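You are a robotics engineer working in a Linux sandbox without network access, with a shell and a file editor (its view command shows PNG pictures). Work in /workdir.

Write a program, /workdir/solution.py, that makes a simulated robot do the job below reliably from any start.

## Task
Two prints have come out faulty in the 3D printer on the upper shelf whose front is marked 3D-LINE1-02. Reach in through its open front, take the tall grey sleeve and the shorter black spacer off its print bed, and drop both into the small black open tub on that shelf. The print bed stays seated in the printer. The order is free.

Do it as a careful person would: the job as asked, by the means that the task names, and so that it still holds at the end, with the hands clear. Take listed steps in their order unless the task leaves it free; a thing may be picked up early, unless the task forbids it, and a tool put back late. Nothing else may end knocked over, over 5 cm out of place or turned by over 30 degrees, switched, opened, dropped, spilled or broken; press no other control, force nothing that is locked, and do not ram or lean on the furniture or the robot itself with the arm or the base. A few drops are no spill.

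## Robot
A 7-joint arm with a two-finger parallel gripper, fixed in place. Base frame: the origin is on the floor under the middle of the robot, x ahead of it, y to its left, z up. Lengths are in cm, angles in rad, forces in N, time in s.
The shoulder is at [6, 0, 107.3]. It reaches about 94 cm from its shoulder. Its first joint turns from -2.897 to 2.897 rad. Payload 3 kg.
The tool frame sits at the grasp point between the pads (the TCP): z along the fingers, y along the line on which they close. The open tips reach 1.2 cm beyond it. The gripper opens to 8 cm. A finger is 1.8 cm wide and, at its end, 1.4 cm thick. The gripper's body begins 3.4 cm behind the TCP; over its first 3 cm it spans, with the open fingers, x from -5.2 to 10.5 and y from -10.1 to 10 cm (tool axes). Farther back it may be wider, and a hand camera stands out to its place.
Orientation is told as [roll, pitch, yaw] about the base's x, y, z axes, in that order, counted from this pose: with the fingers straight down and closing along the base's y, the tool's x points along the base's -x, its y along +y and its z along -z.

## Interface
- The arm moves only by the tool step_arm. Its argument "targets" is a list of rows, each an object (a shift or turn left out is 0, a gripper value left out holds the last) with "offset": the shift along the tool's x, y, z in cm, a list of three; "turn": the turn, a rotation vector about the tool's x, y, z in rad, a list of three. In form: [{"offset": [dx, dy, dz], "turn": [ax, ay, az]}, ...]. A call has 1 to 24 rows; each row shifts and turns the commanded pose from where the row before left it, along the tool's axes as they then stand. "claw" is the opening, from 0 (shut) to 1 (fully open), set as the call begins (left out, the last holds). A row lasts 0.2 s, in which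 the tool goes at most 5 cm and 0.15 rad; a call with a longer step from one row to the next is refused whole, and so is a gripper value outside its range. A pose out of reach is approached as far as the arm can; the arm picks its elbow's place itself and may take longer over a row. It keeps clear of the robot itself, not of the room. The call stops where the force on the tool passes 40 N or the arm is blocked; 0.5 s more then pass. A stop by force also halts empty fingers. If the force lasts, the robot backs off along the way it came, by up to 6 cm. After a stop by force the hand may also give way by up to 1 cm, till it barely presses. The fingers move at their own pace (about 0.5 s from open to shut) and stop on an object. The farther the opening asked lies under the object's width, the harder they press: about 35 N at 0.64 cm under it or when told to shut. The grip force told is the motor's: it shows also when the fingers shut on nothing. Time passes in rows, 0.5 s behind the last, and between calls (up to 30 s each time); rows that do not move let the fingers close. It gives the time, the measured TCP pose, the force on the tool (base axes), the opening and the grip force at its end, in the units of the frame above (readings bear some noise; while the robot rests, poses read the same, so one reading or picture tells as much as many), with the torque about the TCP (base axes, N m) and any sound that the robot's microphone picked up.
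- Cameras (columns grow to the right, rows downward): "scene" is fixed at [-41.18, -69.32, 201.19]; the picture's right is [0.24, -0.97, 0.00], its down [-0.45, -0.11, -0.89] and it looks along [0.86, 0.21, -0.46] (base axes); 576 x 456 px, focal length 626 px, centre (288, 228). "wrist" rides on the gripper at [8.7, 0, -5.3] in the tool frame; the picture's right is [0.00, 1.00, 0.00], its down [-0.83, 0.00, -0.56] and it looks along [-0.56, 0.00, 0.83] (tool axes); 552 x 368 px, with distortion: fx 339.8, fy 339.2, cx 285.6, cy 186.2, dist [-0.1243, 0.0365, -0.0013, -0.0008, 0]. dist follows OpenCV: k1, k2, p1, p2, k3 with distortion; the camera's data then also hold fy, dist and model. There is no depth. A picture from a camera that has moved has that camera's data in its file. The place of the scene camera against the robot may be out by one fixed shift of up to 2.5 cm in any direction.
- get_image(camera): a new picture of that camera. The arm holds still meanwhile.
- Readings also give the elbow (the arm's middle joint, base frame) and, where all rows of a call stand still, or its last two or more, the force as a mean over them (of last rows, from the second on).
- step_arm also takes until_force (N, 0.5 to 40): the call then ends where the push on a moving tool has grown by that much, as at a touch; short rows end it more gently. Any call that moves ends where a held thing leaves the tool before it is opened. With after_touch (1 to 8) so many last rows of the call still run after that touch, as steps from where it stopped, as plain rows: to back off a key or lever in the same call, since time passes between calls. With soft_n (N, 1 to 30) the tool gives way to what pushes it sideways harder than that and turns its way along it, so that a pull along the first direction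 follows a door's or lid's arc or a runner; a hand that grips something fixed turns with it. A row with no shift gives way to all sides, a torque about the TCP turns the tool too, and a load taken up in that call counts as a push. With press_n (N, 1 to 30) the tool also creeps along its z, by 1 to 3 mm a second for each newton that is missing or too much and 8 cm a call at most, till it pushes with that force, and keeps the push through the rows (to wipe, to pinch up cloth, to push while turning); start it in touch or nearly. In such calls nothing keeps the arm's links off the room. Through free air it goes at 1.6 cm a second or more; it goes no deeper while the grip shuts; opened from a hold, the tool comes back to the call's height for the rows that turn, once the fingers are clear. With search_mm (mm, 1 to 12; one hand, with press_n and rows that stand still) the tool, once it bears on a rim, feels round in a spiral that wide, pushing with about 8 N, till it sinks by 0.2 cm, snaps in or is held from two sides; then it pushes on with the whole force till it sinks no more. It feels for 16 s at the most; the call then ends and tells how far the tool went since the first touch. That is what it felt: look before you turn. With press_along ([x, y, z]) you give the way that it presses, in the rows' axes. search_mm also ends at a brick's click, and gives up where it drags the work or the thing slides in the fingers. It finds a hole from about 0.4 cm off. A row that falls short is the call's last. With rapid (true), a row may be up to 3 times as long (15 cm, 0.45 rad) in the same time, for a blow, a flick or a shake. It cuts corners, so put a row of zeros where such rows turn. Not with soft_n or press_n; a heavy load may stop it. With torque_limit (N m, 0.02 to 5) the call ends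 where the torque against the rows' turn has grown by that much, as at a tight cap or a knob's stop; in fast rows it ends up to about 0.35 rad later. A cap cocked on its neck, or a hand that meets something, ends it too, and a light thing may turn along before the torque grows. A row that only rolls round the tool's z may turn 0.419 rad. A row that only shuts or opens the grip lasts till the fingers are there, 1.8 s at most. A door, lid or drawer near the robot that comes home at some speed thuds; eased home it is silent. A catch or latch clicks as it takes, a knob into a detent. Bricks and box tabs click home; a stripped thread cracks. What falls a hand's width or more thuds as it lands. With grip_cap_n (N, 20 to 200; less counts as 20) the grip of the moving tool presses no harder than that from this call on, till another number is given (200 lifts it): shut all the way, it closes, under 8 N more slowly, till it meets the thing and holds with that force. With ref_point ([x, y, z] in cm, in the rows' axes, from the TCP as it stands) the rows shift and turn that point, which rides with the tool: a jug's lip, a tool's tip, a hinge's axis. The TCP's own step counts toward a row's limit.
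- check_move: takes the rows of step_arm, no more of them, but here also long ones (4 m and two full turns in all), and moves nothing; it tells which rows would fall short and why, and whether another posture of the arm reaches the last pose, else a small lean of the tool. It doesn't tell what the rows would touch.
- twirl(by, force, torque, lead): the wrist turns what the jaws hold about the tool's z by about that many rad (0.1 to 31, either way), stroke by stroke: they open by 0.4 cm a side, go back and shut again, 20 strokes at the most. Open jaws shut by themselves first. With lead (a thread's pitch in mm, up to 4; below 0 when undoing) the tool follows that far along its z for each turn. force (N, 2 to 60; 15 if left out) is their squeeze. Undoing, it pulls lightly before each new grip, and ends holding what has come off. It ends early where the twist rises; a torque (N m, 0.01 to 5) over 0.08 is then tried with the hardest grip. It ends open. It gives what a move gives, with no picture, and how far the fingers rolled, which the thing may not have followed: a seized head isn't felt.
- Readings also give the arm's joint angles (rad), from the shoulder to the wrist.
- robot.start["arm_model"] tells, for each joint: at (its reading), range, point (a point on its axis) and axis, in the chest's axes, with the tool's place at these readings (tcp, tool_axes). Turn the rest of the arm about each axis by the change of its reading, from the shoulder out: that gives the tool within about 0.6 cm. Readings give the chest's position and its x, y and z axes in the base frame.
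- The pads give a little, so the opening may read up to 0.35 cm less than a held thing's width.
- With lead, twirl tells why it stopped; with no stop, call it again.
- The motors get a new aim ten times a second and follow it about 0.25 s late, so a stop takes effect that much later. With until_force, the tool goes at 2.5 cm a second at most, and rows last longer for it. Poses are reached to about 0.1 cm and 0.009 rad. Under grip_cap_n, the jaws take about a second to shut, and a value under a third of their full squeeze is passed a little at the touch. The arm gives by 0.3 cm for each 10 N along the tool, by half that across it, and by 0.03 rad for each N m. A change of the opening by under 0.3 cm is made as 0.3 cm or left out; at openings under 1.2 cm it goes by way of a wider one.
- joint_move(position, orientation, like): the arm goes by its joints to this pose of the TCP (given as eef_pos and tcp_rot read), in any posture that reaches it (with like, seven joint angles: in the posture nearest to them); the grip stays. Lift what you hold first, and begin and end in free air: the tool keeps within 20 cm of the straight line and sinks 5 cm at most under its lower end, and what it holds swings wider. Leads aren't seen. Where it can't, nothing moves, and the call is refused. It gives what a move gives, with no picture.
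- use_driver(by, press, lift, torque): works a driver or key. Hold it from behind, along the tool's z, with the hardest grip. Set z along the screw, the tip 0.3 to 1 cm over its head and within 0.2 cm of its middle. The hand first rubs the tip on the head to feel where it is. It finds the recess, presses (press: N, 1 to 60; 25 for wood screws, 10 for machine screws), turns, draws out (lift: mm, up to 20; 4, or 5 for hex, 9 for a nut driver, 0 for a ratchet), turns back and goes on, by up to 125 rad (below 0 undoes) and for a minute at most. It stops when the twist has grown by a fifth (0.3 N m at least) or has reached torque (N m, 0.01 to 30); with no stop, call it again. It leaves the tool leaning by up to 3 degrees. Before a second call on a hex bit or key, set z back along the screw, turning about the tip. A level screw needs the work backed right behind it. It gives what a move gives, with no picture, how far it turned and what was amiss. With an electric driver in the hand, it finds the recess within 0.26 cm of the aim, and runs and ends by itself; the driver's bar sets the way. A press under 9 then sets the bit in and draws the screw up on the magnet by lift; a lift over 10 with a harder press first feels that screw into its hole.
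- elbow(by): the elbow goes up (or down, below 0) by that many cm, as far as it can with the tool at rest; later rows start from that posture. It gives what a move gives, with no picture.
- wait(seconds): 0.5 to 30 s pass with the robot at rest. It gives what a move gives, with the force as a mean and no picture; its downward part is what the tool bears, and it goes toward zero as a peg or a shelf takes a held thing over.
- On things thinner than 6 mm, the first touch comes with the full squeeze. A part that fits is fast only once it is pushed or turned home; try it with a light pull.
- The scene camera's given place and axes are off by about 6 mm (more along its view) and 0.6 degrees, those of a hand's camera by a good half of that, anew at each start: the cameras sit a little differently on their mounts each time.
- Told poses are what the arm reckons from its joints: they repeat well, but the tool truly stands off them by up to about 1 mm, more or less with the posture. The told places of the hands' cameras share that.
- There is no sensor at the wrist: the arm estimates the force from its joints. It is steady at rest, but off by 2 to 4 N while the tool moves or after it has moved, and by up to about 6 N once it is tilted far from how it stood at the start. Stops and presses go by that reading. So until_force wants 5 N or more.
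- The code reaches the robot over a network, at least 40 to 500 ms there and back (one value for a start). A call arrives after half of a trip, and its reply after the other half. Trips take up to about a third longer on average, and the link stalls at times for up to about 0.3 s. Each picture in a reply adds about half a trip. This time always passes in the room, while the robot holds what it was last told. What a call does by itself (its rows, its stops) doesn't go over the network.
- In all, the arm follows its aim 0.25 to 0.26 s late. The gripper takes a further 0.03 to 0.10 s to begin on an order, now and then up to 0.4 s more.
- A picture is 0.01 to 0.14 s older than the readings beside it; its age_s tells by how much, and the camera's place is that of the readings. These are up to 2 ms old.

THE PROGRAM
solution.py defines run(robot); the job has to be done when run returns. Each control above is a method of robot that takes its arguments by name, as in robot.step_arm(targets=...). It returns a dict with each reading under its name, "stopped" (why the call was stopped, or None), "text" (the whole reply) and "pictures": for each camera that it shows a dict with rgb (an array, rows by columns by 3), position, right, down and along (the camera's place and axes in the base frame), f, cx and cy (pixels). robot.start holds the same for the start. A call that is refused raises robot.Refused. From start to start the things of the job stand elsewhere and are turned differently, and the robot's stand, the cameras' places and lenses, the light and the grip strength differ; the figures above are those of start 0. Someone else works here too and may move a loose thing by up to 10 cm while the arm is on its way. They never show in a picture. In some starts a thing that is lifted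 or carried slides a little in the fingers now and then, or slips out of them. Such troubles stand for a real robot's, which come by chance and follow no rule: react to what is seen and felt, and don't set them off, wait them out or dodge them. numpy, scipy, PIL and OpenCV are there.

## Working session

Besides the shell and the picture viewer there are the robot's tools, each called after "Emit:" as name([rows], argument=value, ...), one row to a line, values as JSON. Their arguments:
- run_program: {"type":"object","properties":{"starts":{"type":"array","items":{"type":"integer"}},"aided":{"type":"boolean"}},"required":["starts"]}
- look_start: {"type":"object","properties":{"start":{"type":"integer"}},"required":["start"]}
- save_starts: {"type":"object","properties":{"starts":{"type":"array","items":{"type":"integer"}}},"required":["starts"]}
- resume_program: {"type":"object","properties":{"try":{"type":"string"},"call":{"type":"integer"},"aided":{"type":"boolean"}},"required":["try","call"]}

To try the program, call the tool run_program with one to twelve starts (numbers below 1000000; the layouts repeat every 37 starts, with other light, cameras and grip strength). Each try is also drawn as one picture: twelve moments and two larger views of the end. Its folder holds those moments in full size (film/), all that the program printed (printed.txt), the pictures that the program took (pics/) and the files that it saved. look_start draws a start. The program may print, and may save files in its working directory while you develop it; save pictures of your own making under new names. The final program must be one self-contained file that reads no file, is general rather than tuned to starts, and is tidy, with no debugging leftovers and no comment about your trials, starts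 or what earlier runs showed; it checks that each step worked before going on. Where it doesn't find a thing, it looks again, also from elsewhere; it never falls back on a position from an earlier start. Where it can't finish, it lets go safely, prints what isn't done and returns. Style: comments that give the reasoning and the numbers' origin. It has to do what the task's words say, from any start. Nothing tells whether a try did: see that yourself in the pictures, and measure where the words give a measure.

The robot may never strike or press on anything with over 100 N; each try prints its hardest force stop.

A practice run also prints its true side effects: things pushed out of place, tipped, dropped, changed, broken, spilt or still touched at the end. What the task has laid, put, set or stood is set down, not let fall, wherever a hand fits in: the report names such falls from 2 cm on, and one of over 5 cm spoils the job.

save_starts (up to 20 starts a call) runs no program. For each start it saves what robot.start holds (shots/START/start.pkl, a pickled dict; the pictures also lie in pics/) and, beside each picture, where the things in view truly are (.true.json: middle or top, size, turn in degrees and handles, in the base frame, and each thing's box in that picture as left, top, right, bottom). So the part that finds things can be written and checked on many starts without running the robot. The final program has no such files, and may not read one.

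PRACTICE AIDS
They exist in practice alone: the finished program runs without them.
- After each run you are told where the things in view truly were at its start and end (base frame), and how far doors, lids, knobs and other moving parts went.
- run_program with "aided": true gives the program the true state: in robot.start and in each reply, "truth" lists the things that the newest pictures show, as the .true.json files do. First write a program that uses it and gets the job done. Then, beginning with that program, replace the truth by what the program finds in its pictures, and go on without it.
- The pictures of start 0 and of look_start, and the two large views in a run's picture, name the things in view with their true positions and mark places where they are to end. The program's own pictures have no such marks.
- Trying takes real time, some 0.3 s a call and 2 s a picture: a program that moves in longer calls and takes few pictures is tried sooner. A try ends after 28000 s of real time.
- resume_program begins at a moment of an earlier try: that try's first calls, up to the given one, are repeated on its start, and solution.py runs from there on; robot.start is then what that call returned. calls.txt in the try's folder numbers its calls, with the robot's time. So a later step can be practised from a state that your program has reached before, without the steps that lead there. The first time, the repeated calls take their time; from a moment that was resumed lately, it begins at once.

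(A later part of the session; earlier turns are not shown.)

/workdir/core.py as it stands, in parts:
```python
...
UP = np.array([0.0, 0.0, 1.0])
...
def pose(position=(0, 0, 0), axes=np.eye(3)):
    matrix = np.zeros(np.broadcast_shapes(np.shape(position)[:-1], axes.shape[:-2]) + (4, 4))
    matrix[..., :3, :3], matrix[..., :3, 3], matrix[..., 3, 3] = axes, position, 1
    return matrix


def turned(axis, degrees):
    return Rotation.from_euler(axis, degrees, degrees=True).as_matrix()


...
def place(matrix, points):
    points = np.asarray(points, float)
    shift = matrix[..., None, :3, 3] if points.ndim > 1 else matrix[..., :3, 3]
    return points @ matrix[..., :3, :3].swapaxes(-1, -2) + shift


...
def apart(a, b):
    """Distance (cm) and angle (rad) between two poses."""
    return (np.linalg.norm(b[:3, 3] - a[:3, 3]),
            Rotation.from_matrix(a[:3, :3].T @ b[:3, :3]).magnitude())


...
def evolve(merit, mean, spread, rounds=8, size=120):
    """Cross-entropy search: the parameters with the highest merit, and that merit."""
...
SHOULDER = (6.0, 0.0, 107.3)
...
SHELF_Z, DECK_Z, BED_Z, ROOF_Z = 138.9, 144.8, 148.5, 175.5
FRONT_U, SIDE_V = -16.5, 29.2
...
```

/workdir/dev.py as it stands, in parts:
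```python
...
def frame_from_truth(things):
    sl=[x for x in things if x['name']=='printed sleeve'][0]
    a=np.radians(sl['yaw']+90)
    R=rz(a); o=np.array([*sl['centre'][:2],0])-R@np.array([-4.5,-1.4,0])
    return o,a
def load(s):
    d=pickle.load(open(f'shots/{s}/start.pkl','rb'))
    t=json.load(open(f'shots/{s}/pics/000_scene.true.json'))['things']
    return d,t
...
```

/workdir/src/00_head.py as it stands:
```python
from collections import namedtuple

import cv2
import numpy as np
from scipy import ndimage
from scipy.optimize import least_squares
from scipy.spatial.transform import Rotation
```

View /workdir/view/sheet3.png

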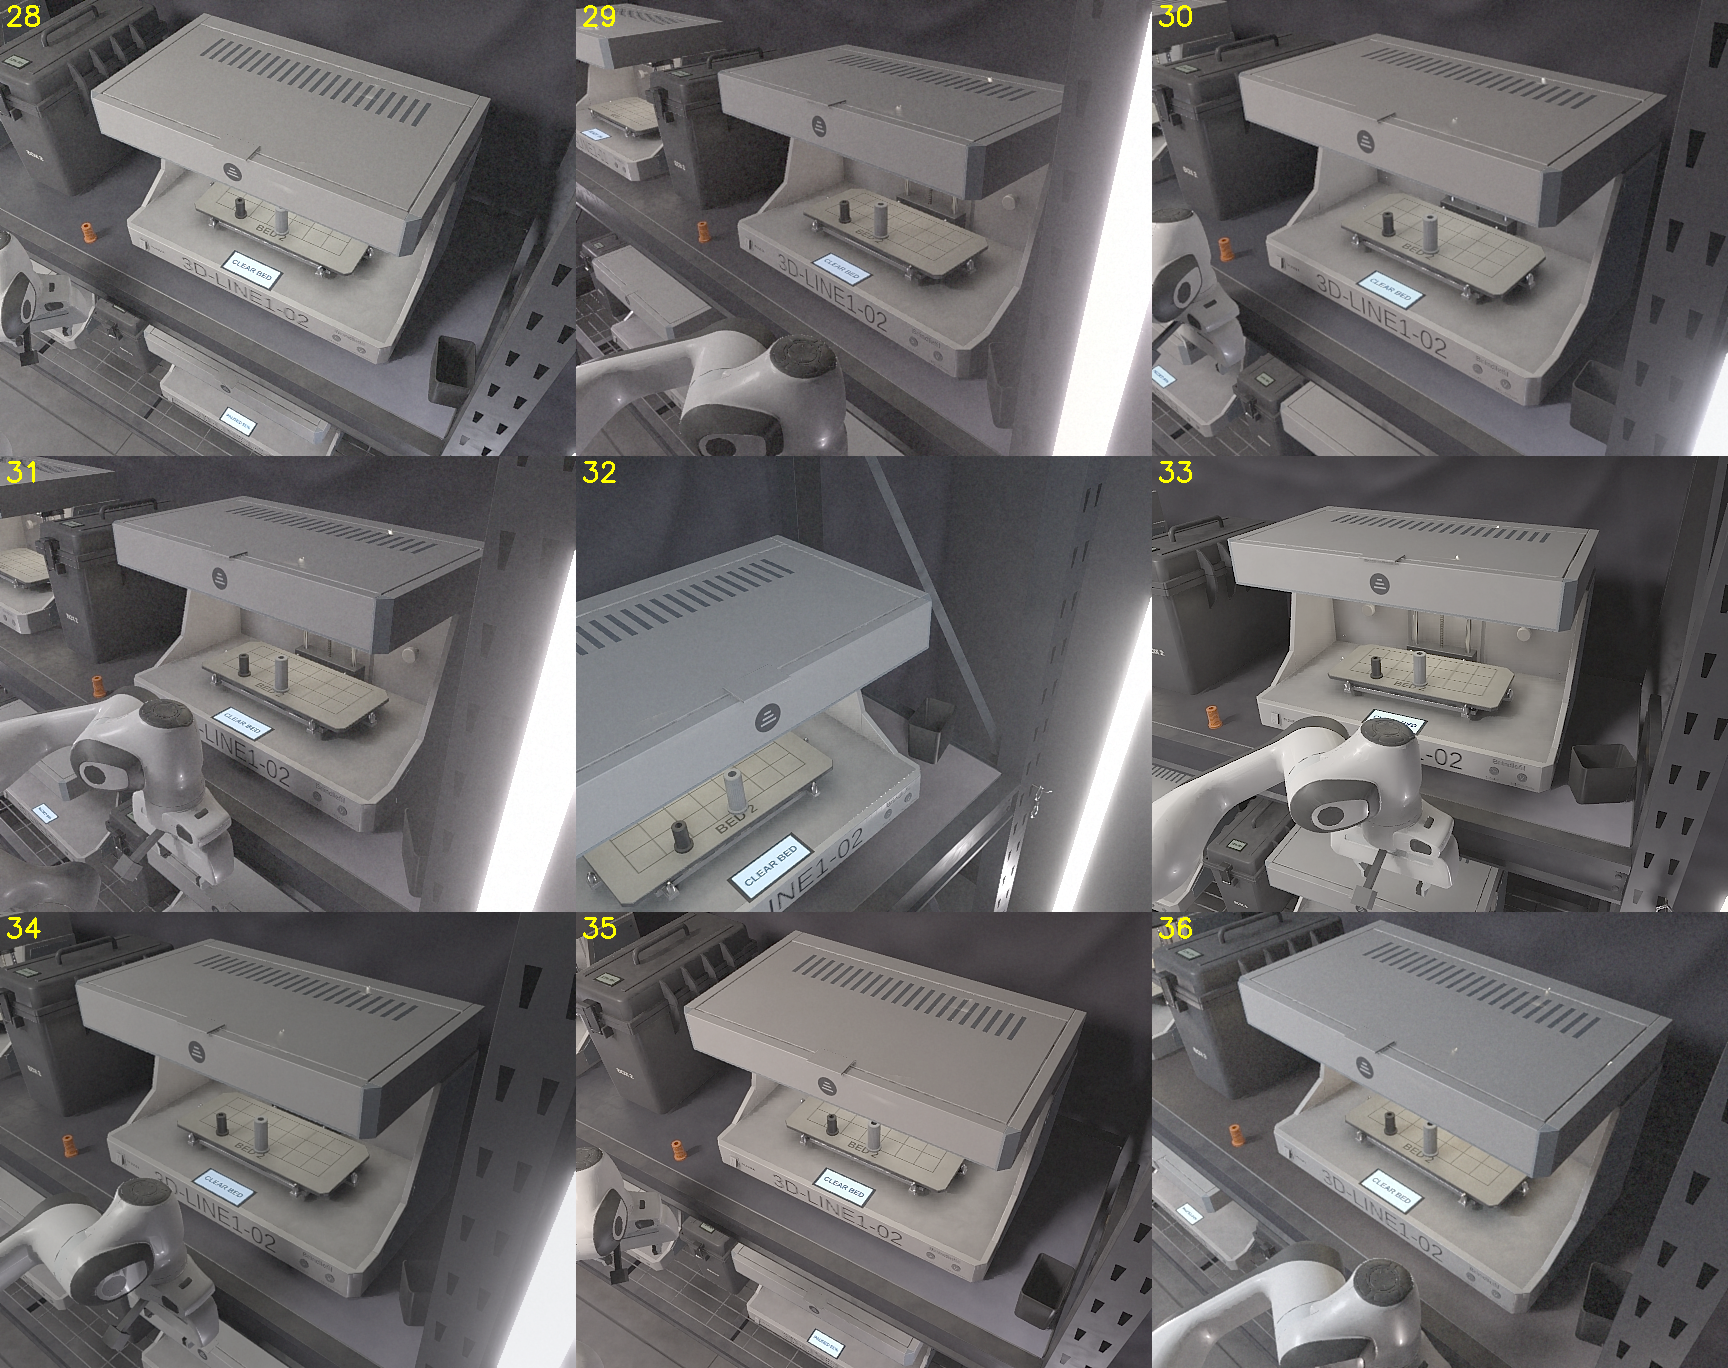

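```bash
cd /workdir; cat > src/30_see.py <<'E'


# ---------------------------------------------------------------------------------------------
# Seeing: the known outlines of a thing are laid over a picture and moved till they meet its edges
# ---------------------------------------------------------------------------------------------

def strokes(corners, spacing=1.0, closed=False):
    """Edge samples along a polygon. A sample is a pair of points close together on the edge."""
    corners = np.array(list(corners) + list(corners[:1] if closed else []), float)
    samples = []
    for a, b in zip(corners, corners[1:]):
        length = np.linalg.norm(b - a)
        count = max(int(length / spacing), 1)
        points = a + (np.arange(count)[:, None] + 0.5) / count * (b - a)
        samples.append(np.stack([points, points + 0.01 * (b - a) / length], 1))
    return np.concatenate(samples)


def ring(radius, z, count=16):
    angles = 2 * np.pi * np.arange(count)[:, None] / count + (0, 0.01)
    return np.stack([radius * np.cos(angles), radius * np.sin(angles), z + 0 * angles], -1)


def oblong(u, v, z, chamfer=0.0, spacing=1.0):
    """Edge samples of a level rectangle's sides, short of the corners by the chamfer."""
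    sides = [[(end, v[0] + chamfer, z), (end, v[1] - chamfer, z)] for end in u]
    sides += [[(u[0] + chamfer, end, z), (u[1] - chamfer, end, z)] for end in v]
    return np.concatenate([strokes(side, spacing) for side in sides])


def laid(frames, samples):
    """Edge samples as they lie in each of the frames."""
    points = place(frames, samples.reshape(-1, 3))
    return points.reshape(points.shape[:-2] + samples.shape)


def flat_pose(x, y, z, yaw):
    x, y, z, yaw = np.broadcast_arrays(x, y, z, yaw)
    return pose(np.stack([x, y, z], -1), turned("z", yaw[..., None]))


class Picture:
    """A picture with its camera's data and its edges. Pixels are complex: column + i * row."""

    def __init__(self, data):
        self.camera = pose(data["position"], np.array([data["right"], data["down"], data["along"]]).T)
        self.lens = (data["f"], data.get("fy", data["f"]), data["cx"], data["cy"])
        self.distortion = data.get("dist", (0, 0, 0, 0, 0))
        self.rgb = np.asarray(data["rgb"], np.float32)
        self.free = np.ones(self.rgb.shape[:2], np.float32)
        # The root lifts the dark tub; blue less red tells the grey sleeve from the beige bed.
        root = np.sqrt(cv2.GaussianBlur(self.rgb, (0, 0), 1.0) + 4)
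        planes = np.stack([root.mean(2), root[..., 2] - root[..., 0]])
        down, right = np.gradient(planes, axis=(1, 2))
        # Squaring the gradient doubles its angle, so that both signs of contrast count alike.
        squares = np.square(right + 1j * down).sum(0)
        self.edges = (squares / np.median(np.abs(squares))).astype(np.complex64)
        self.fields = {}

    def project(self, points):
        x, y, z = np.moveaxis((points - self.camera[:3, 3]) @ self.camera[:3, :3], -1, 0)
        x, y = x / np.maximum(z, 0.01), y / np.maximum(z, 0.01)
        k1, k2, p1, p2, k3 = self.distortion
        fx, fy, cx, cy = self.lens
        r2 = x * x + y * y
        radial = 1 + r2 * (k1 + r2 * (k2 + r2 * k3))
        return (cx + fx * (x * radial + 2 * p1 * x * y + p2 * (r2 + 2 * x * x))
                + 1j * (cy + fy * (y * radial + 2 * p2 * x * y + p1 * (r2 + 2 * y * y))))

    def trace(self, samples):
        """Pixels of edge samples and the unit normals of the edge there."""
        pixels = self.project(samples)
        tangents = pixels[..., 1] - pixels[..., 0]
        return pixels[..., 0], 1j * tangents / (np.abs(tangents) + 1e-9)

    def read(self, image, pixels):
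        """Values of an image at the pixels, zero outside of it."""
        rows, columns = np.rint(pixels.imag), np.rint(pixels.real)
        inside = (rows >= 0) & (rows < image.shape[0]) & (columns >= 0) & (columns < image.shape[1])
        return inside * image[np.where(inside, rows, 0).astype(int), np.where(inside, columns, 0).astype(int)]

    def support(self, samples, blur):
        """For each sample, from -1 to 1: is there an edge of its direction within blur pixels?"""
        if blur not in self.fields:
            field = self.free * self.edges / (np.abs(self.edges) + 8)
            self.fields[blur] = ndimage.gaussian_filter(field, blur) - ndimage.gaussian_filter(field, 3 * blur + 3)
        pixels, normals = self.trace(samples)
        return (self.read(self.fields[blur], pixels) * np.conj(normals) ** 2).real
E
cat > data.py <<'E'
import glob,pickle,json,numpy as np,cv2,dev,os
from core import *
def truthW(things):
    o,a=dev.frame_from_truth(things);return pose(o,dev.rz(a))
def scenes():
    out=[]
    for s in range(37):
        d,t=dev.load(s);out.append((s,d['pictures']['scene'],truthW(t)))
    for f in sorted(glob.glob('runs/0[1-9][1-9]_start*/log.pkl')):
        d=os.path.dirname(f);c=json.load(open(d+'/pics/000_scene.json'));c['rgb']=cv2.imread(d+'/pics/000_scene.png')[:,:,::-1]
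        out.append((int(d.split('start')[1]),c,pickle.load(open(f,'rb'))[0]['W']))
    return out
def logs(pat='runs/01[12]_start*/log.pkl'):
    for f in sorted(glob.glob(pat)):
        yield int(f.split('start')[1].split('/')[0]),pickle.load(open(f,'rb'))
def things(e):
    W=e['W'];inv=np.linalg.inv(W);K={};yaw=np.degrees(np.arctan2(W[1,0],W[0,0]))
    for x in e['truth']:
        p=place(inv,x['centre'])
        if x['name']=='purge tub':K['tub']=(p,(x['yaw']-yaw+90)%180-90)
        elif x['name']=='printed sleeve':K['sleeve']=(p,x['tilt'])
        elif x['name']=='printed spacer' and p[1]<34:K['spacer']=(p,x['tilt'])
    return K
def draw(pic,samples,z=2,g=.55,col=(0,0,255),im=None):
    if im is None: im=cv2.resize((255*(pic.rgb/255)**g).astype(np.uint8)[:,:,::-1],None,fx=z,fy=z,interpolation=cv2.INTER_CUBIC)
    for p in pic.project(samples.reshape(-1,2,3)[:,0]):
        if abs(p)<2000: cv2.circle(im,(int(((p.real+.5)*z-.5)*8),int(((p.imag+.5)*z-.5)*8)),8,col,-1,cv2.LINE_AA,3)
    return im
E
cat > mk0.sh <<'E'
cat src/00_head.py src/10_arm.py src/20_move.py src/30_see.py src/3[1-9]*.py src/40_plan.py > core.py; cat core.py job0.py > solution.py
E
cat > src/32_printer.py <<'E'


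def mirrored(corners, spacing=1.0):
    return np.concatenate([strokes(np.multiply(corners, (1, side, 1)), spacing) for side in (-1, 1)])


BED_EDGES = oblong((-8, 8), (-17.5, 17.5), BED_Z, 1.5)
DISPLAY_EDGES = np.concatenate([oblong((-15.3, -10.9), (-5.05, 5.05), DECK_Z, 0.2, 0.5)])
BASE_EDGES = np.concatenate([mirrored([(FRONT_U, 0, z), (FRONT_U, 27.7, z)]) for z in (139.4, DECK_Z)])
WALL_EDGES = mirrored([(-15, SIDE_V, DECK_Z), (-11, SIDE_V, DECK_Z), (-3, SIDE_V, 149.7), (2, SIDE_V, 168.5)])
GRID_EDGES = np.concatenate([strokes([(-4.4, v, BED_Z), (6.6, v, BED_Z)]) for v in range(-14, 15, 4)]
                            + [strokes([(u, -14, BED_Z), (u, 14, BED_Z)]) for u in np.linspace(-4.4, 6.6, 4)])
ROOF_EDGES = np.concatenate([
    oblong((FRONT_U, 16.5), (-SIDE_V, SIDE_V), ROOF_Z, 1.5),
    mirrored([(FRONT_U, 0, 168.5), (FRONT_U, 27.7, 168.5), (FRONT_U, 27.7, ROOF_Z)]),
    mirrored([(-15, SIDE_V, 168.5), (2, SIDE_V, 168.5)]),
    laid(pose((FRONT_U, 0, 172), turned("y", 90)), ring(2.0, 0))])
E
sh mk0.sh; cat > t3.py <<'E'
from data import *
L=dict(logs())
ims=[]
E=np.concatenate([BED_EDGES,DISPLAY_EDGES,BASE_EDGES,WALL_EDGES,GRID_EDGES])
for s,k in((40,0),(40,1),(40,3),(40,4)):
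    e=L[s][k];p=Picture(e['cam']);ims.append(draw(p,laid(e['W'],E),1.6))
cv2.imwrite('view/a.png',np.vstack([np.hstack(ims[:2]),np.hstack(ims[2:])]))
E
python t3.py
```

```text
(no output)
```

View /workdir/view/a.png

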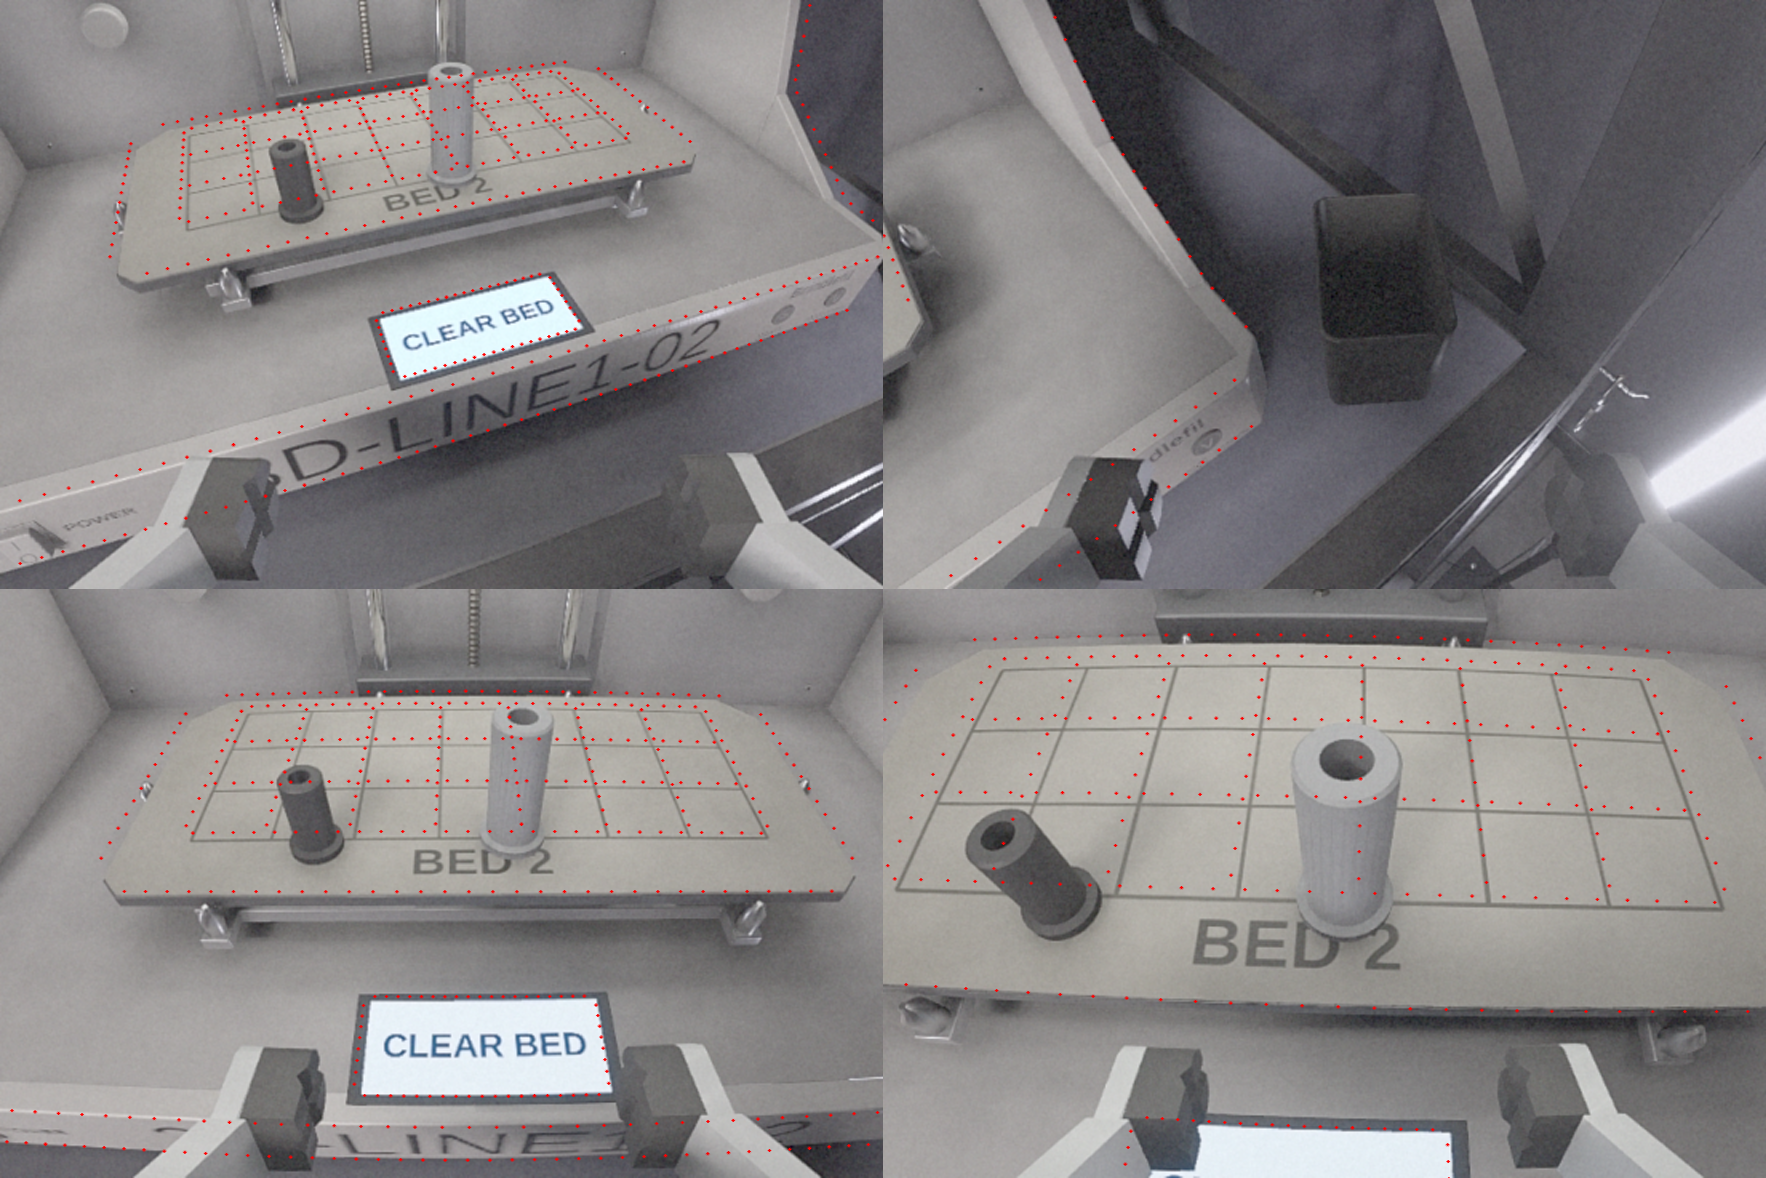

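```bash
cd /workdir; cat >> src/30_see.py <<'E'

    def meet(self, samples, reach):
        """The edge that each sample meets within reach (pixels): pixel, normal and strength."""
        pixels, normals = self.trace(samples)
        offsets = np.arange(-reach - 3, reach + 3.1, 0.25)
        across = pixels[:, None] + offsets * normals[:, None]
        edges = ndimage.map_coordinates(self.edges, [across.imag, across.real], order=1)
        # Smoothing by 1.5 pixels merges the two sides of a thin line into its middle.
        strength = ndimage.gaussian_filter1d((edges * np.conj(normals[:, None]) ** 2).real, 6)
        peaks = (strength == ndimage.maximum_filter1d(strength, 5)) & (np.abs(offsets) <= reach)
        strength = np.maximum(strength, 0) * peaks
        best = np.argmax(np.log1p(strength) * np.exp(-0.5 * (offsets / reach) ** 2), 1)
        rows = np.arange(len(pixels))
        return across[rows, best], normals, strength[rows, best] * self.read(self.free, pixels)


def fit(pictures, outline, guess, spread, reaches):
    """Parameters that lay outline(parameters, picture) on the edges of all the pictures.

    The spread tells how far each may be from its guess. Also gives the share of the visible
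    outline that ends up on an edge.
    """
    guess = found = np.array(guess, float)
    for reach in reaches:
        matches = [picture.meet(outline(found, picture), reach) for picture in pictures]
        # Grain alone gives edges of strength 1 or so; clear ones weigh fully.
        weights = np.concatenate([np.clip((strength - 1) / 6, 0, 1) for _, _, strength in matches])

        def misses(parameters):
            return np.concatenate([
                ((picture.project(outline(parameters, picture)[:, 0]) - pixels) / normals).real
                for picture, (pixels, normals, _) in zip(pictures, matches)])

        for _ in range(3):
            trust = np.sqrt(weights / (1 + (4 * misses(found) / reach) ** 2))
            found = least_squares(lambda x: np.r_[trust * misses(x) / 2, (x - guess) / spread],
                                  found, method="lm", x_scale=spread).x
    visible = np.concatenate([picture.read(picture.free, pixels)
                              for picture, (pixels, _, _) in zip(pictures, matches)])
    return found, (weights * (np.abs(misses(found)) < 2)).sum() / max(visible.sum(), 20)
E
sed -i 's|return pixels\[..., 0\], 1j \* tangents / (np.abs(tangents) + 1e-9)|return pixels[..., 0], 1j * np.exp(1j * np.angle(tangents))|' src/30_see.py
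sh mk0.sh; cat > cal.py <<'E'
from data import *
np.set_printoptions(suppress=True,precision=2,linewidth=200)
L=dict(logs())
# each line: name, a, b, directions in which it may be off
U,V,Z=np.eye(3)
lines=[]
for u in(-8,8):lines.append([f'bed u{u}',(u,-16,BED_Z),(u,16,BED_Z),[U]])
for v in(-17.5,17.5):lines.append([f'bed v{v}',(-6.5,v,BED_Z),(6.5,v,BED_Z),[V]])
for v in range(-14,15,4):lines.append([f'grid v{v}',(-4.4,v,BED_Z),(6.6,v,BED_Z),[V]])
for u in np.linspace(-4.4,6.6,4):lines.append([f'grid u{u:.2f}',(u,-14,BED_Z),(u,14,BED_Z),[U]])
for u in(-15.3,-10.9):lines.append([f'disp u{u}',(u,-4.8,DECK_Z),(u,4.8,DECK_Z),[U,Z]])
for v in(-5.05,5.05):lines.append([f'disp v{v}',(-15.1,v,DECK_Z),(-11.1,v,DECK_Z),[V]])
for z in(139.4,DECK_Z):lines.append([f'base z{z}',(-16.5,-27,z),(-16.5,27,z),[U,Z]])
for s in(-1,):
    lines.append([f'wall0 {s}',(-15,s*29.2,DECK_Z),(-11,s*29.2,DECK_Z),[V,Z]])
    lines.append([f'wall1 {s}',(-11,s*29.2,DECK_Z),(-3,s*29.2,149.7),[V,Z]])
    lines.append([f'wall2 {s}',(-3,s*29.2,149.7),(2,s*29.2,168.5),[V,U]])
S=[strokes(l[1:3],.5 if 'disp' in l[0] else 1) for l in lines];ids=np.concatenate([[i]*len(s) for i,s in enumerate(S)]);S=np.concatenate(S)
off=np.zeros((len(lines),3))
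P={}
for s,log in L.items():
    P[s]=[]
    for e in log:
        if e['tag'] in('survey','tub1','tub2','bed','ready') and len(P[s])<5:
            p=Picture(e['cam']);p.free[280:]=0;P[s].append(p)
def small(x):return pose(x[:3],Rotation.from_rotvec(np.radians(x[3:6])).as_matrix())
M={s:np.zeros(6) for s in L}
for it in range(4):
    rows=[];rhs=[];dofs=[(i,d) for i,l in enumerate(lines) for d in l[3]]
    A=np.zeros((len(dofs),)*2);b=np.zeros(len(dofs));cnt=np.zeros(len(lines));rms=[]
    for s in L:
        W=L[s][0]['W'];E=S+off[ids][:,None]
        def outline(x,p):return laid(p.camera@np.linalg.inv(small(x))@np.linalg.inv(p.camera)@W,E)
        M[s],share=fit(P[s],outline,np.zeros(6),np.array([.35]*6),(10,5,2.5))
        Js=[];rs=[]
        for p in P[s]:
            px,n,st=p.meet(outline(M[s],p),4)
            def res(x,d=0):return ((p.project(place(p.camera@np.linalg.inv(small(x))@np.linalg.inv(p.camera)@W,E[:,0]+d))-px)/n).real
            r=res(M[s]);w=np.sqrt(np.clip((st-1)/6,0,1)/(1+r**2))/2
            G=[(res(M[s],.01*d)-r)/.01 for d in np.eye(3)]
            J=np.array([(ids==i)*G[np.argmax(d)] for i,d in dofs]+[(res(M[s]+.01*d)-r)/.01 for d in np.eye(6)]).T
            Js.append(J*w[:,None]);rs.append(r*w);cnt+=np.bincount(ids,4*w*w);rms.append(np.median(np.abs(r[st>7])) if (st>7).any() else 0)
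        J=np.vstack(Js);r=np.concatenate(rs);H=J.T@J;g=J.T@r;k=len(dofs)
        H[k:,k:]+=np.eye(6)/.35**2;g[k:]+=M[s]/.35**2
        K=H[:k,k:]@np.linalg.inv(H[k:,k:]);A+=H[:k,:k]-K@H[k:,:k];b+=g[:k]-K@g[k:]
    d=-np.linalg.solve(A+np.eye(k)*4,b)
    for (i,dd),x in zip(dofs,d):off[i]+=x*dd
    print(it,np.mean(rms),np.mean(list(M.values()),0),np.std(list(M.values()),0))
for l,o,c in zip(lines,off,cnt):print(l[0],o,int(c))
pickle.dump(M,open('mounts.pkl','wb'))
E
time python cal.py
```

```text
0 0.6729166666666672 [ 0.01 -0.19 -0.24 -0.23  0.1   0.01] [0.19 0.17 0.36 0.24 0.22 0.23]
1 0.42187500000000105 [ 0.09 -0.02 -0.18 -0.    0.04  0.  ] [0.18 0.19 0.36 0.24 0.19 0.24]
2 0.40729166666666844 [ 0.1  -0.   -0.17  0.04  0.03  0.  ] [0.17 0.19 0.36 0.24 0.18 0.23]
3 0.3979166666666684 [ 0.1  -0.   -0.17  0.04  0.02 -0.  ] [0.17 0.19 0.36 0.24 0.19 0.23]
bed u-8 [0.02 0.   0.  ] 1779
bed u8 [0.01 0.   0.  ] 1918
bed v-17.5 [0.   0.03 0.  ] 455
bed v17.5 [ 0.   -0.14  0.  ] 497
grid v-14 [0.   0.05 0.  ] 485
grid v-10 [0.   0.03 0.  ] 496
grid v-6 [ 0.   -0.03  0.  ] 483
grid v-2 [ 0.   -0.05  0.  ] 219
grid v2 [ 0.   -0.06  0.  ] 609
grid v6 [ 0.   -0.08  0.  ] 498
grid v10 [ 0.   -0.13  0.  ] 447
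grid v14 [ 0.   -0.13  0.  ] 548
grid u-4.40 [-0.19  0.    0.  ] 1143
grid u-0.73 [-0.18  0.    0.  ] 1110
grid u2.93 [-0.17  0.    0.  ] 1271
grid u6.60 [-0.18  0.    0.  ] 1336
disp u-15.3 [-0.04  0.    0.05] 439
disp u-10.9 [-0.18  0.    0.11] 852
disp v-5.05 [ 0.   -0.07  0.  ] 255
disp v5.05 [ 0.   -0.03  0.  ] 251
base z139.4 [-0.01  0.    0.08] 937
base z144.8 [ 0.03  0.   -0.18] 749
wall0 -1 [ 0.    0.04 -0.04] 200
wall1 -1 [ 0.    0.   -0.32] 477
wall2 -1 [ 0.3  -0.01  0.  ] 265
real	0m17.425s
user	0m26.449s
sys	0m0.563s
```

```bash
cd /workdir; cat > src/32_printer.py <<'E'


def mirrored(corners):
    return np.concatenate([strokes(np.multiply(corners, (1, side, 1))) for side in (-1, 1)])


# The printer's outlines: the bed, the display's lit field, the base's front and the side walls.
BODY_EDGES = np.concatenate([
    oblong((-8, 8), (-17.45, 17.45), BED_Z, chamfer=1.5),
    oblong((-15.35, -11.05), (-5.05, 5.05), 144.85, chamfer=0.2, spacing=0.5),
    mirrored([(FRONT_U, 0, 139.45), (FRONT_U, 27.7, 139.45)]),
    mirrored([(FRONT_U, 0, 144.65), (FRONT_U, 27.7, 144.65)]),
    mirrored([(-15, SIDE_V, 144.7), (-11, SIDE_V, 144.6), (-2.8, SIDE_V, 149.5), (2.3, SIDE_V, 168.5)])])
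# The grid printed on the bed has 7 by 3 fields.
GRID_EDGES = np.concatenate(
    [strokes([(-4.6, v, BED_Z), (6.4, v, BED_Z)]) for v in np.linspace(-13.9, 13.9, 8)]
    + [strokes([(u, -13.9, BED_Z), (u, 13.9, BED_Z)]) for u in np.linspace(-4.6, 6.4, 4)])
# The roof with the round badge on its front.
ROOF_EDGES = np.concatenate([
    oblong((FRONT_U, 16.5), (-SIDE_V, SIDE_V), ROOF_Z, chamfer=1.5),
    mirrored([(FRONT_U, 0, 168.5), (FRONT_U, 27.7, 168.5), (FRONT_U, 27.7, ROOF_Z)]),
    mirrored([(-15, SIDE_V, 168.5), (2, SIDE_V, 168.5)]),
    laid(pose((FRONT_U, 0, 172), turned("y", 90)), ring(2.0, 0))])


def grid(*axes):
    return np.stack(np.meshgrid(*axes, indexing="ij"), -1).reshape(-1, len(axes))


def best_of(trials, score, count=1, apart=0):
    """The trials with the highest scores, each differing from the others by more than apart."""
    scores = np.concatenate([score(trials[k:k + 2000]) for k in range(0, len(trials), 2000)])
    best = []
    for _ in range(count):
        best.append(trials[np.argmax(scores)])
        scores[(np.abs(trials - best[-1]) <= apart).all(1)] = -np.inf
    return best


def find_printer(picture):
    """The printer's frame as the scene camera sees it, and the share of its outline that fits."""
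    edges = np.concatenate([BODY_EDGES, ROOF_EDGES])
    # Anywhere within the arm's reach, with its open front toward the robot.
    trials = grid(np.arange(-20, 111, 2.5), np.arange(-100, 101, 2.5), [0], np.arange(-40, 41, 4.0))
    offsets = trials[:, :2] - SHOULDER[:2]
    trials[:, 3] += np.degrees(np.arctan2(offsets[:, 1], offsets[:, 0]))
    trials = trials[np.abs(np.linalg.norm(offsets, axis=1) - 67) < 33]

    def score(trials, blur=6):
        return picture.support(laid(flat_pose(*trials.T), edges[::4]), blur).mean(1)

    results = []
    for guess in best_of(trials, score, 5, (6, 6, 0, 10)):
        guess = evolve(lambda trials: score(trials, 3), guess, (2, 2, 2, 2), rounds=6)[0]
        results.append(fit([picture], lambda x, _: laid(flat_pose(*x), edges), guess, (3, 3, 3, 3), (6, 3)))
    (x, y, z, yaw), share = max(results, key=lambda result: result[1])
    print([round(r[1],2) for r in results],round(z,1),end=' ')
    return flat_pose(x, y, 0, yaw), share
E
sh mk0.sh; cat > t4.py <<'E'
from data import *
import time,sys
np.set_printoptions(suppress=True,precision=1,linewidth=200)
for s,c,W in scenes()[int(sys.argv[1])::2]:
    t=time.time();p=Picture(c);F,sh=find_printer(p);D=np.linalg.inv(W)@F
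    print(s,D[:2,3],'%.1f share %.2f  %.1fs'%(np.degrees(np.arctan2(D[1,0],D[0,0])),sh,time.time()-t),flush=True)
E
export OMP_NUM_THREADS=1; python t4.py 0 > p1.txt & python t4.py 1 > p2.txt; wait; cat p1.txt p2.txt | sed 's/np.float64//g; s/[()]//g'
```

```text
Traceback (most recent call last):
  File "/workdir/t4.py", line 5, in <module>
    t=time.time();p=Picture(c);F,sh=find_printer(p);D=np.linalg.inv(W)@F
                                    ~~~~~~~~~~~~^^^
  File "/workdir/core.py", line 621, in find_printer
    results.append(fit([picture], lambda x, _: laid(flat_pose(*x), edges), guess, (3, 3, 3, 3), (6, 3)))
                   ~~~^^^^^^^^^^^^^^^^^^^^^^^^^^^^^^^^^^^^^^^^^^^^^^^^^^^^^^^^^^^^^^^^^^^^^^^^^^^^^^^^^
  File "/workdir/core.py", line 551, in fit
    matches = [picture.meet(outline(found, picture), reach) for picture in pictures]
               ~~~~~~~~~~~~^^^^^^^^^^^^^^^^^^^^^^^^^^^^^^^^
  File "/workdir/core.py", line 532, in meet
    across = pixels[:, None] + offsets * normals[:, None]
                               ~~~~~~~~^~~~~~~~~~~~~~~~~~
ValueError: operands could not be broadcast together with shapes (73,) (1,1,600) 
Traceback (most recent call last):
  File "/workdir/t4.py", line 5, in <module>
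    t=time.time();p=Picture(c);F,sh=find_printer(p);D=np.linalg.inv(W)@F
                                    ~~~~~~~~~~~~^^^
  File "/workdir/core.py", line 621, in find_printer
    results.append(fit([picture], lambda x, _: laid(flat_pose(*x), edges), guess, (3, 3, 3, 3), (6, 3)))
                   ~~~^^^^^^^^^^^^^^^^^^^^^^^^^^^^^^^^^^^^^^^^^^^^^^^^^^^^^^^^^^^^^^^^^^^^^^^^^^^^^^^^^
  File "/workdir/core.py", line 551, in fit
    matches = [picture.meet(outline(found, picture), reach) for picture in pictures]
               ~~~~~~~~~~~~^^^^^^^^^^^^^^^^^^^^^^^^^^^^^^^^
  File "/workdir/core.py", line 532, in meet
    across = pixels[:, None] + offsets * normals[:, None]
                               ~~~~~~~~^~~~~~~~~~~~~~~~~~
ValueError: operands could not be broadcast together with shapes (73,) (1,1,600) 
```

```bash
cd /workdir; python -c "import scipy,numpy;print(scipy.__version__,numpy.__version__)"; python - <<'E'
s=open('/workdir/src/30_see.py').read()
s=s.replace('''    return pose(np.stack([x, y, z], -1), turned("z", yaw[..., None]))''','''    return pose(np.stack([x, y, z], -1), Rotation.from_rotvec(np.radians(yaw)[..., None] * UP).as_matrix())''')
open('/workdir/src/30_see.py','w').write(s)
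E
sh mk0.sh;export OMP_NUM_THREADS=1; python t4.py 0 > p1.txt & python t4.py 1 > p2.txt; wait; cat p1.txt p2.txt | sed 's/np.float64//g; s/[()]//g'
```

```text
1.16.1 2.3.5
[0.51, 0.46, 0.57, 0.59, 0.48] 1.4 0 [  4.9 -41.7] -48.2 share 0.59  1.9s
[0.48, 0.46, 0.77, 0.47, 0.44] -0.0 2 [1.9 0.1] -0.2 share 0.77  1.9s
[0.73, 0.68, 0.69, 0.68, 0.66] 0.3 4 [2.7 1.2] 0.9 share 0.73  1.9s
[0.61, 0.41, 0.25, 0.19, 0.52] -0.1 6 [-0.8 -2.2] -0.4 share 0.61  2.0s
[0.78, 0.51, 0.59, 0.43, 0.78] -0.1 8 [-1.5  0.6] 0.6 share 0.78  2.0s
[0.82, 0.82, 0.58, 0.48, 0.33] -0.1 10 [-0.8  0.3] 0.0 share 0.82  2.2s
[0.71, 0.45, 0.49, 0.72, 0.45] -1.3 12 [-2.1  0.8] 0.1 share 0.72  2.0s
[0.85, 0.86, 0.46, 0.46, 0.85] 0.1 14 [1.2 2.4] -0.2 share 0.86  1.9s
[0.74, 0.49, 0.48, 0.51, 0.52] -0.4 16 [-0.9  1.1] -0.2 share 0.74  1.9s
[0.59, 0.23, 0.57, 0.58, 0.58] 0.2 18 [1.3 3.5] 0.3 share 0.59  1.9s
[0.74, 0.44, 0.44, 0.29, 0.4] 0.9 20 [-0.4  1.8] 0.0 share 0.74  1.9s
[0.67, 0.66, 0.42, 0.43, 0.66] -0.2 22 [-0.1  1.3] -0.5 share 0.67  1.9s
[0.8, 0.55, 0.69, 0.48, 0.67] 0.4 24 [ 2.2 -1.6] -0.1 share 0.80  1.9s
[0.82, 0.46, 0.46, 0.47, 0.61] 0.6 26 [-1.8 -0.6] 0.6 share 0.82  1.9s
[0.74, 0.48, 0.46, 0.31, 0.55] 0.1 28 [-0.9  1.2] -0.5 share 0.74  1.9s
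[0.87, 0.51, 0.5, 0.83, 0.45] 0.7 30 [-2.3  0.1] 0.2 share 0.87  1.9s
[0.43, 0.41, 0.75, 0.46, 0.47] 0.9 32 [-2.   0.8] -0.1 share 0.75  1.9s
[0.83, 0.82, 0.47, 0.51, 0.41] 0.0 34 [-0.8  2.5] -0.2 share 0.83  1.9s
[0.7, 0.46, 0.43, 0.21, 0.38] -0.2 36 [ 0.2 -0.4] -0.3 share 0.70  2.0s
[0.44, 0.65, 0.2, 0.45, 0.54] 0.1 38 [ 1.7 -0.1] 0.0 share 0.65  2.0s
[0.62, 0.4, 0.43, 0.63, 0.34] 0.5 40 [-2.7  1.7] 0.5 share 0.63  1.9s
[0.78, 0.8, 0.53, 0.79, 0.8] 1.1 42 [-0.5 -1.5] -0.5 share 0.80  2.2s
[0.74, 0.5, 0.45, 0.39, 0.72] 0.1 44 [ 1.  -0.1] -0.0 share 0.74  1.9s
[0.75, 0.46, 0.48, 0.35, 0.74] -0.5 46 [-1.2  0.2] 0.3 share 0.75  1.9s
[0.75, 0.69, 0.72, 0.37, 0.52] -0.5 48 [ 0.1 -2.5] 1.3 share 0.75  1.9s
[0.57, 0.46, 0.32, 0.55, 0.39] 1.0 50 [ 1.5 -0.3] 0.9 share 0.57  2.0s
[0.75, 0.47, 0.51, 0.5, 0.29] 1.0 52 [3.  0.6] -0.1 share 0.75  2.0s
[0.78, 0.3, 0.54, 0.3, 0.54] 1.1 54 [-1.4  0.4] 0.3 share 0.78  2.0s
[0.83, 0.58, 0.83, 0.5, 0.47] -0.6 56 [-0.7  0.4] -0.9 share 0.83  2.0s
[0.79, 0.28, 0.51, 0.52, 0.3] 0.9 58 [0.9 2.4] 0.6 share 0.79  1.9s
[0.38, 0.35, 0.76, 0.39, 0.42] 0.4 60 [1.9 0.7] -0.3 share 0.76  1.9s
[0.85, 0.59, 0.85, 0.84, 0.48] 0.5 1 [1.4 1.2] 0.6 share 0.85  2.0s
[0.84, 0.5, 0.5, 0.83, 0.85] -0.1 3 [0.1 0.6] -0.6 share 0.85  1.9s
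[0.75, 0.44, 0.57, 0.57, 0.18] 0.7 5 [-0.6  1.9] 0.4 share 0.75  1.9s
[0.76, 0.42, 0.5, 0.35, 0.53] 1.6 7 [-0.4  2.2] 0.1 share 0.76  1.9s
[0.79, 0.5, 0.53, 0.78, 0.46] -0.1 9 [-1.7 -0.3] 0.3 share 0.79  2.0s
[0.88, 0.61, 0.52, 0.88, 0.43] 0.9 11 [-0.4  1.8] -0.6 share 0.88  2.0s
[0.73, 0.3, 0.2, 0.29, 0.74] 0.3 13 [ 1.9 -0.7] -0.4 share 0.74  2.0s
[0.72, 0.49, 0.54, 0.48, 0.63] 0.1 15 [-1.3 -0.3] 0.8 share 0.72  2.0s
[0.6, 0.37, 0.36, 0.42, 0.37] 0.3 17 [-2.4 -0.1] -0.0 share 0.60  1.8s
[0.83, 0.56, 0.83, 0.51, 0.36] -0.6 19 [ 0.7 -1.6] 0.0 share 0.83  1.9s
[0.81, 0.55, 0.57, 0.32, 0.81] 0.7 21 [ 2.2 -1.7] 0.5 share 0.81  1.8s
[0.65, 0.48, 0.48, 0.42, 0.47] 0.9 23 [ 0.3 -0.1] -0.1 share 0.65  1.9s
[0.74, 0.72, 0.75, 0.44, 0.74] 0.4 25 [-2.2  0.3] 0.0 share 0.75  1.8s
[0.85, 0.46, 0.52, 0.45, 0.78] 0.4 27 [-1.9  0.7] -0.5 share 0.85  1.9s
[0.72, 0.7, 0.69, 0.76, 0.7] 5.7 29 [-16.2 -62.3] -69.6 share 0.76  1.9s
[0.83, 0.32, 0.3, 0.32, 0.31] 1.0 31 [-0.5  1.2] -1.6 share 0.83  1.9s
[0.79, 0.5, 0.33, 0.79, 0.79] -0.1 33 [-1.1  0.6] -1.1 share 0.79  1.9s
[0.69, 0.39, 0.28, 0.28, 0.5] -0.4 35 [-0.  -1.2] 0.3 share 0.69  2.1s
[0.42, 0.43, 0.7, 0.45, 0.4] 0.2 37 [0.  1.4] 0.1 share 0.70  1.8s
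[0.46, 0.44, 0.74, 0.43, 0.43] 1.5 39 [ 0.3 -1.9] 0.4 share 0.74  2.0s
[0.68, 0.67, 0.42, 0.41, 0.58] -0.4 41 [ 0.6 -1.5] -0.4 share 0.68  1.9s
[0.76, 0.32, 0.64, 0.32, 0.5] 2.2 43 [0.7 1.1] -0.3 share 0.76  1.9s
[0.71, 0.54, 0.71, 0.71, 0.45] -0.4 45 [-0.7  1.4] -0.2 share 0.71  1.9s
[0.82, 0.48, 0.52, 0.31, 0.39] -0.0 47 [1.7 1. ] -0.2 share 0.82  1.9s
[0.81, 0.35, 0.32, 0.47, 0.42] 0.6 49 [2.  1.5] 0.9 share 0.81  1.8s
[0.7, 0.34, 0.32, 0.59, 0.41] 0.5 51 [0.4 2. ] 0.3 share 0.70  2.0s
[0.74, 0.48, 0.46, 0.39, 0.33] 0.6 53 [-0.7 -0.4] 0.3 share 0.74  1.9s
[0.71, 0.17, 0.7, 0.18, 0.45] 0.5 55 [-1.6  0.2] -0.3 share 0.71  2.0s
[0.78, 0.53, 0.56, 0.46, 0.43] 0.0 57 [-0.9 -0.2] 0.1 share 0.78  1.9s
[0.38, 0.49, 0.83, 0.63, 0.39] 2.3 59 [ 0.  -1.9] -0.4 share 0.83  2.0s
```

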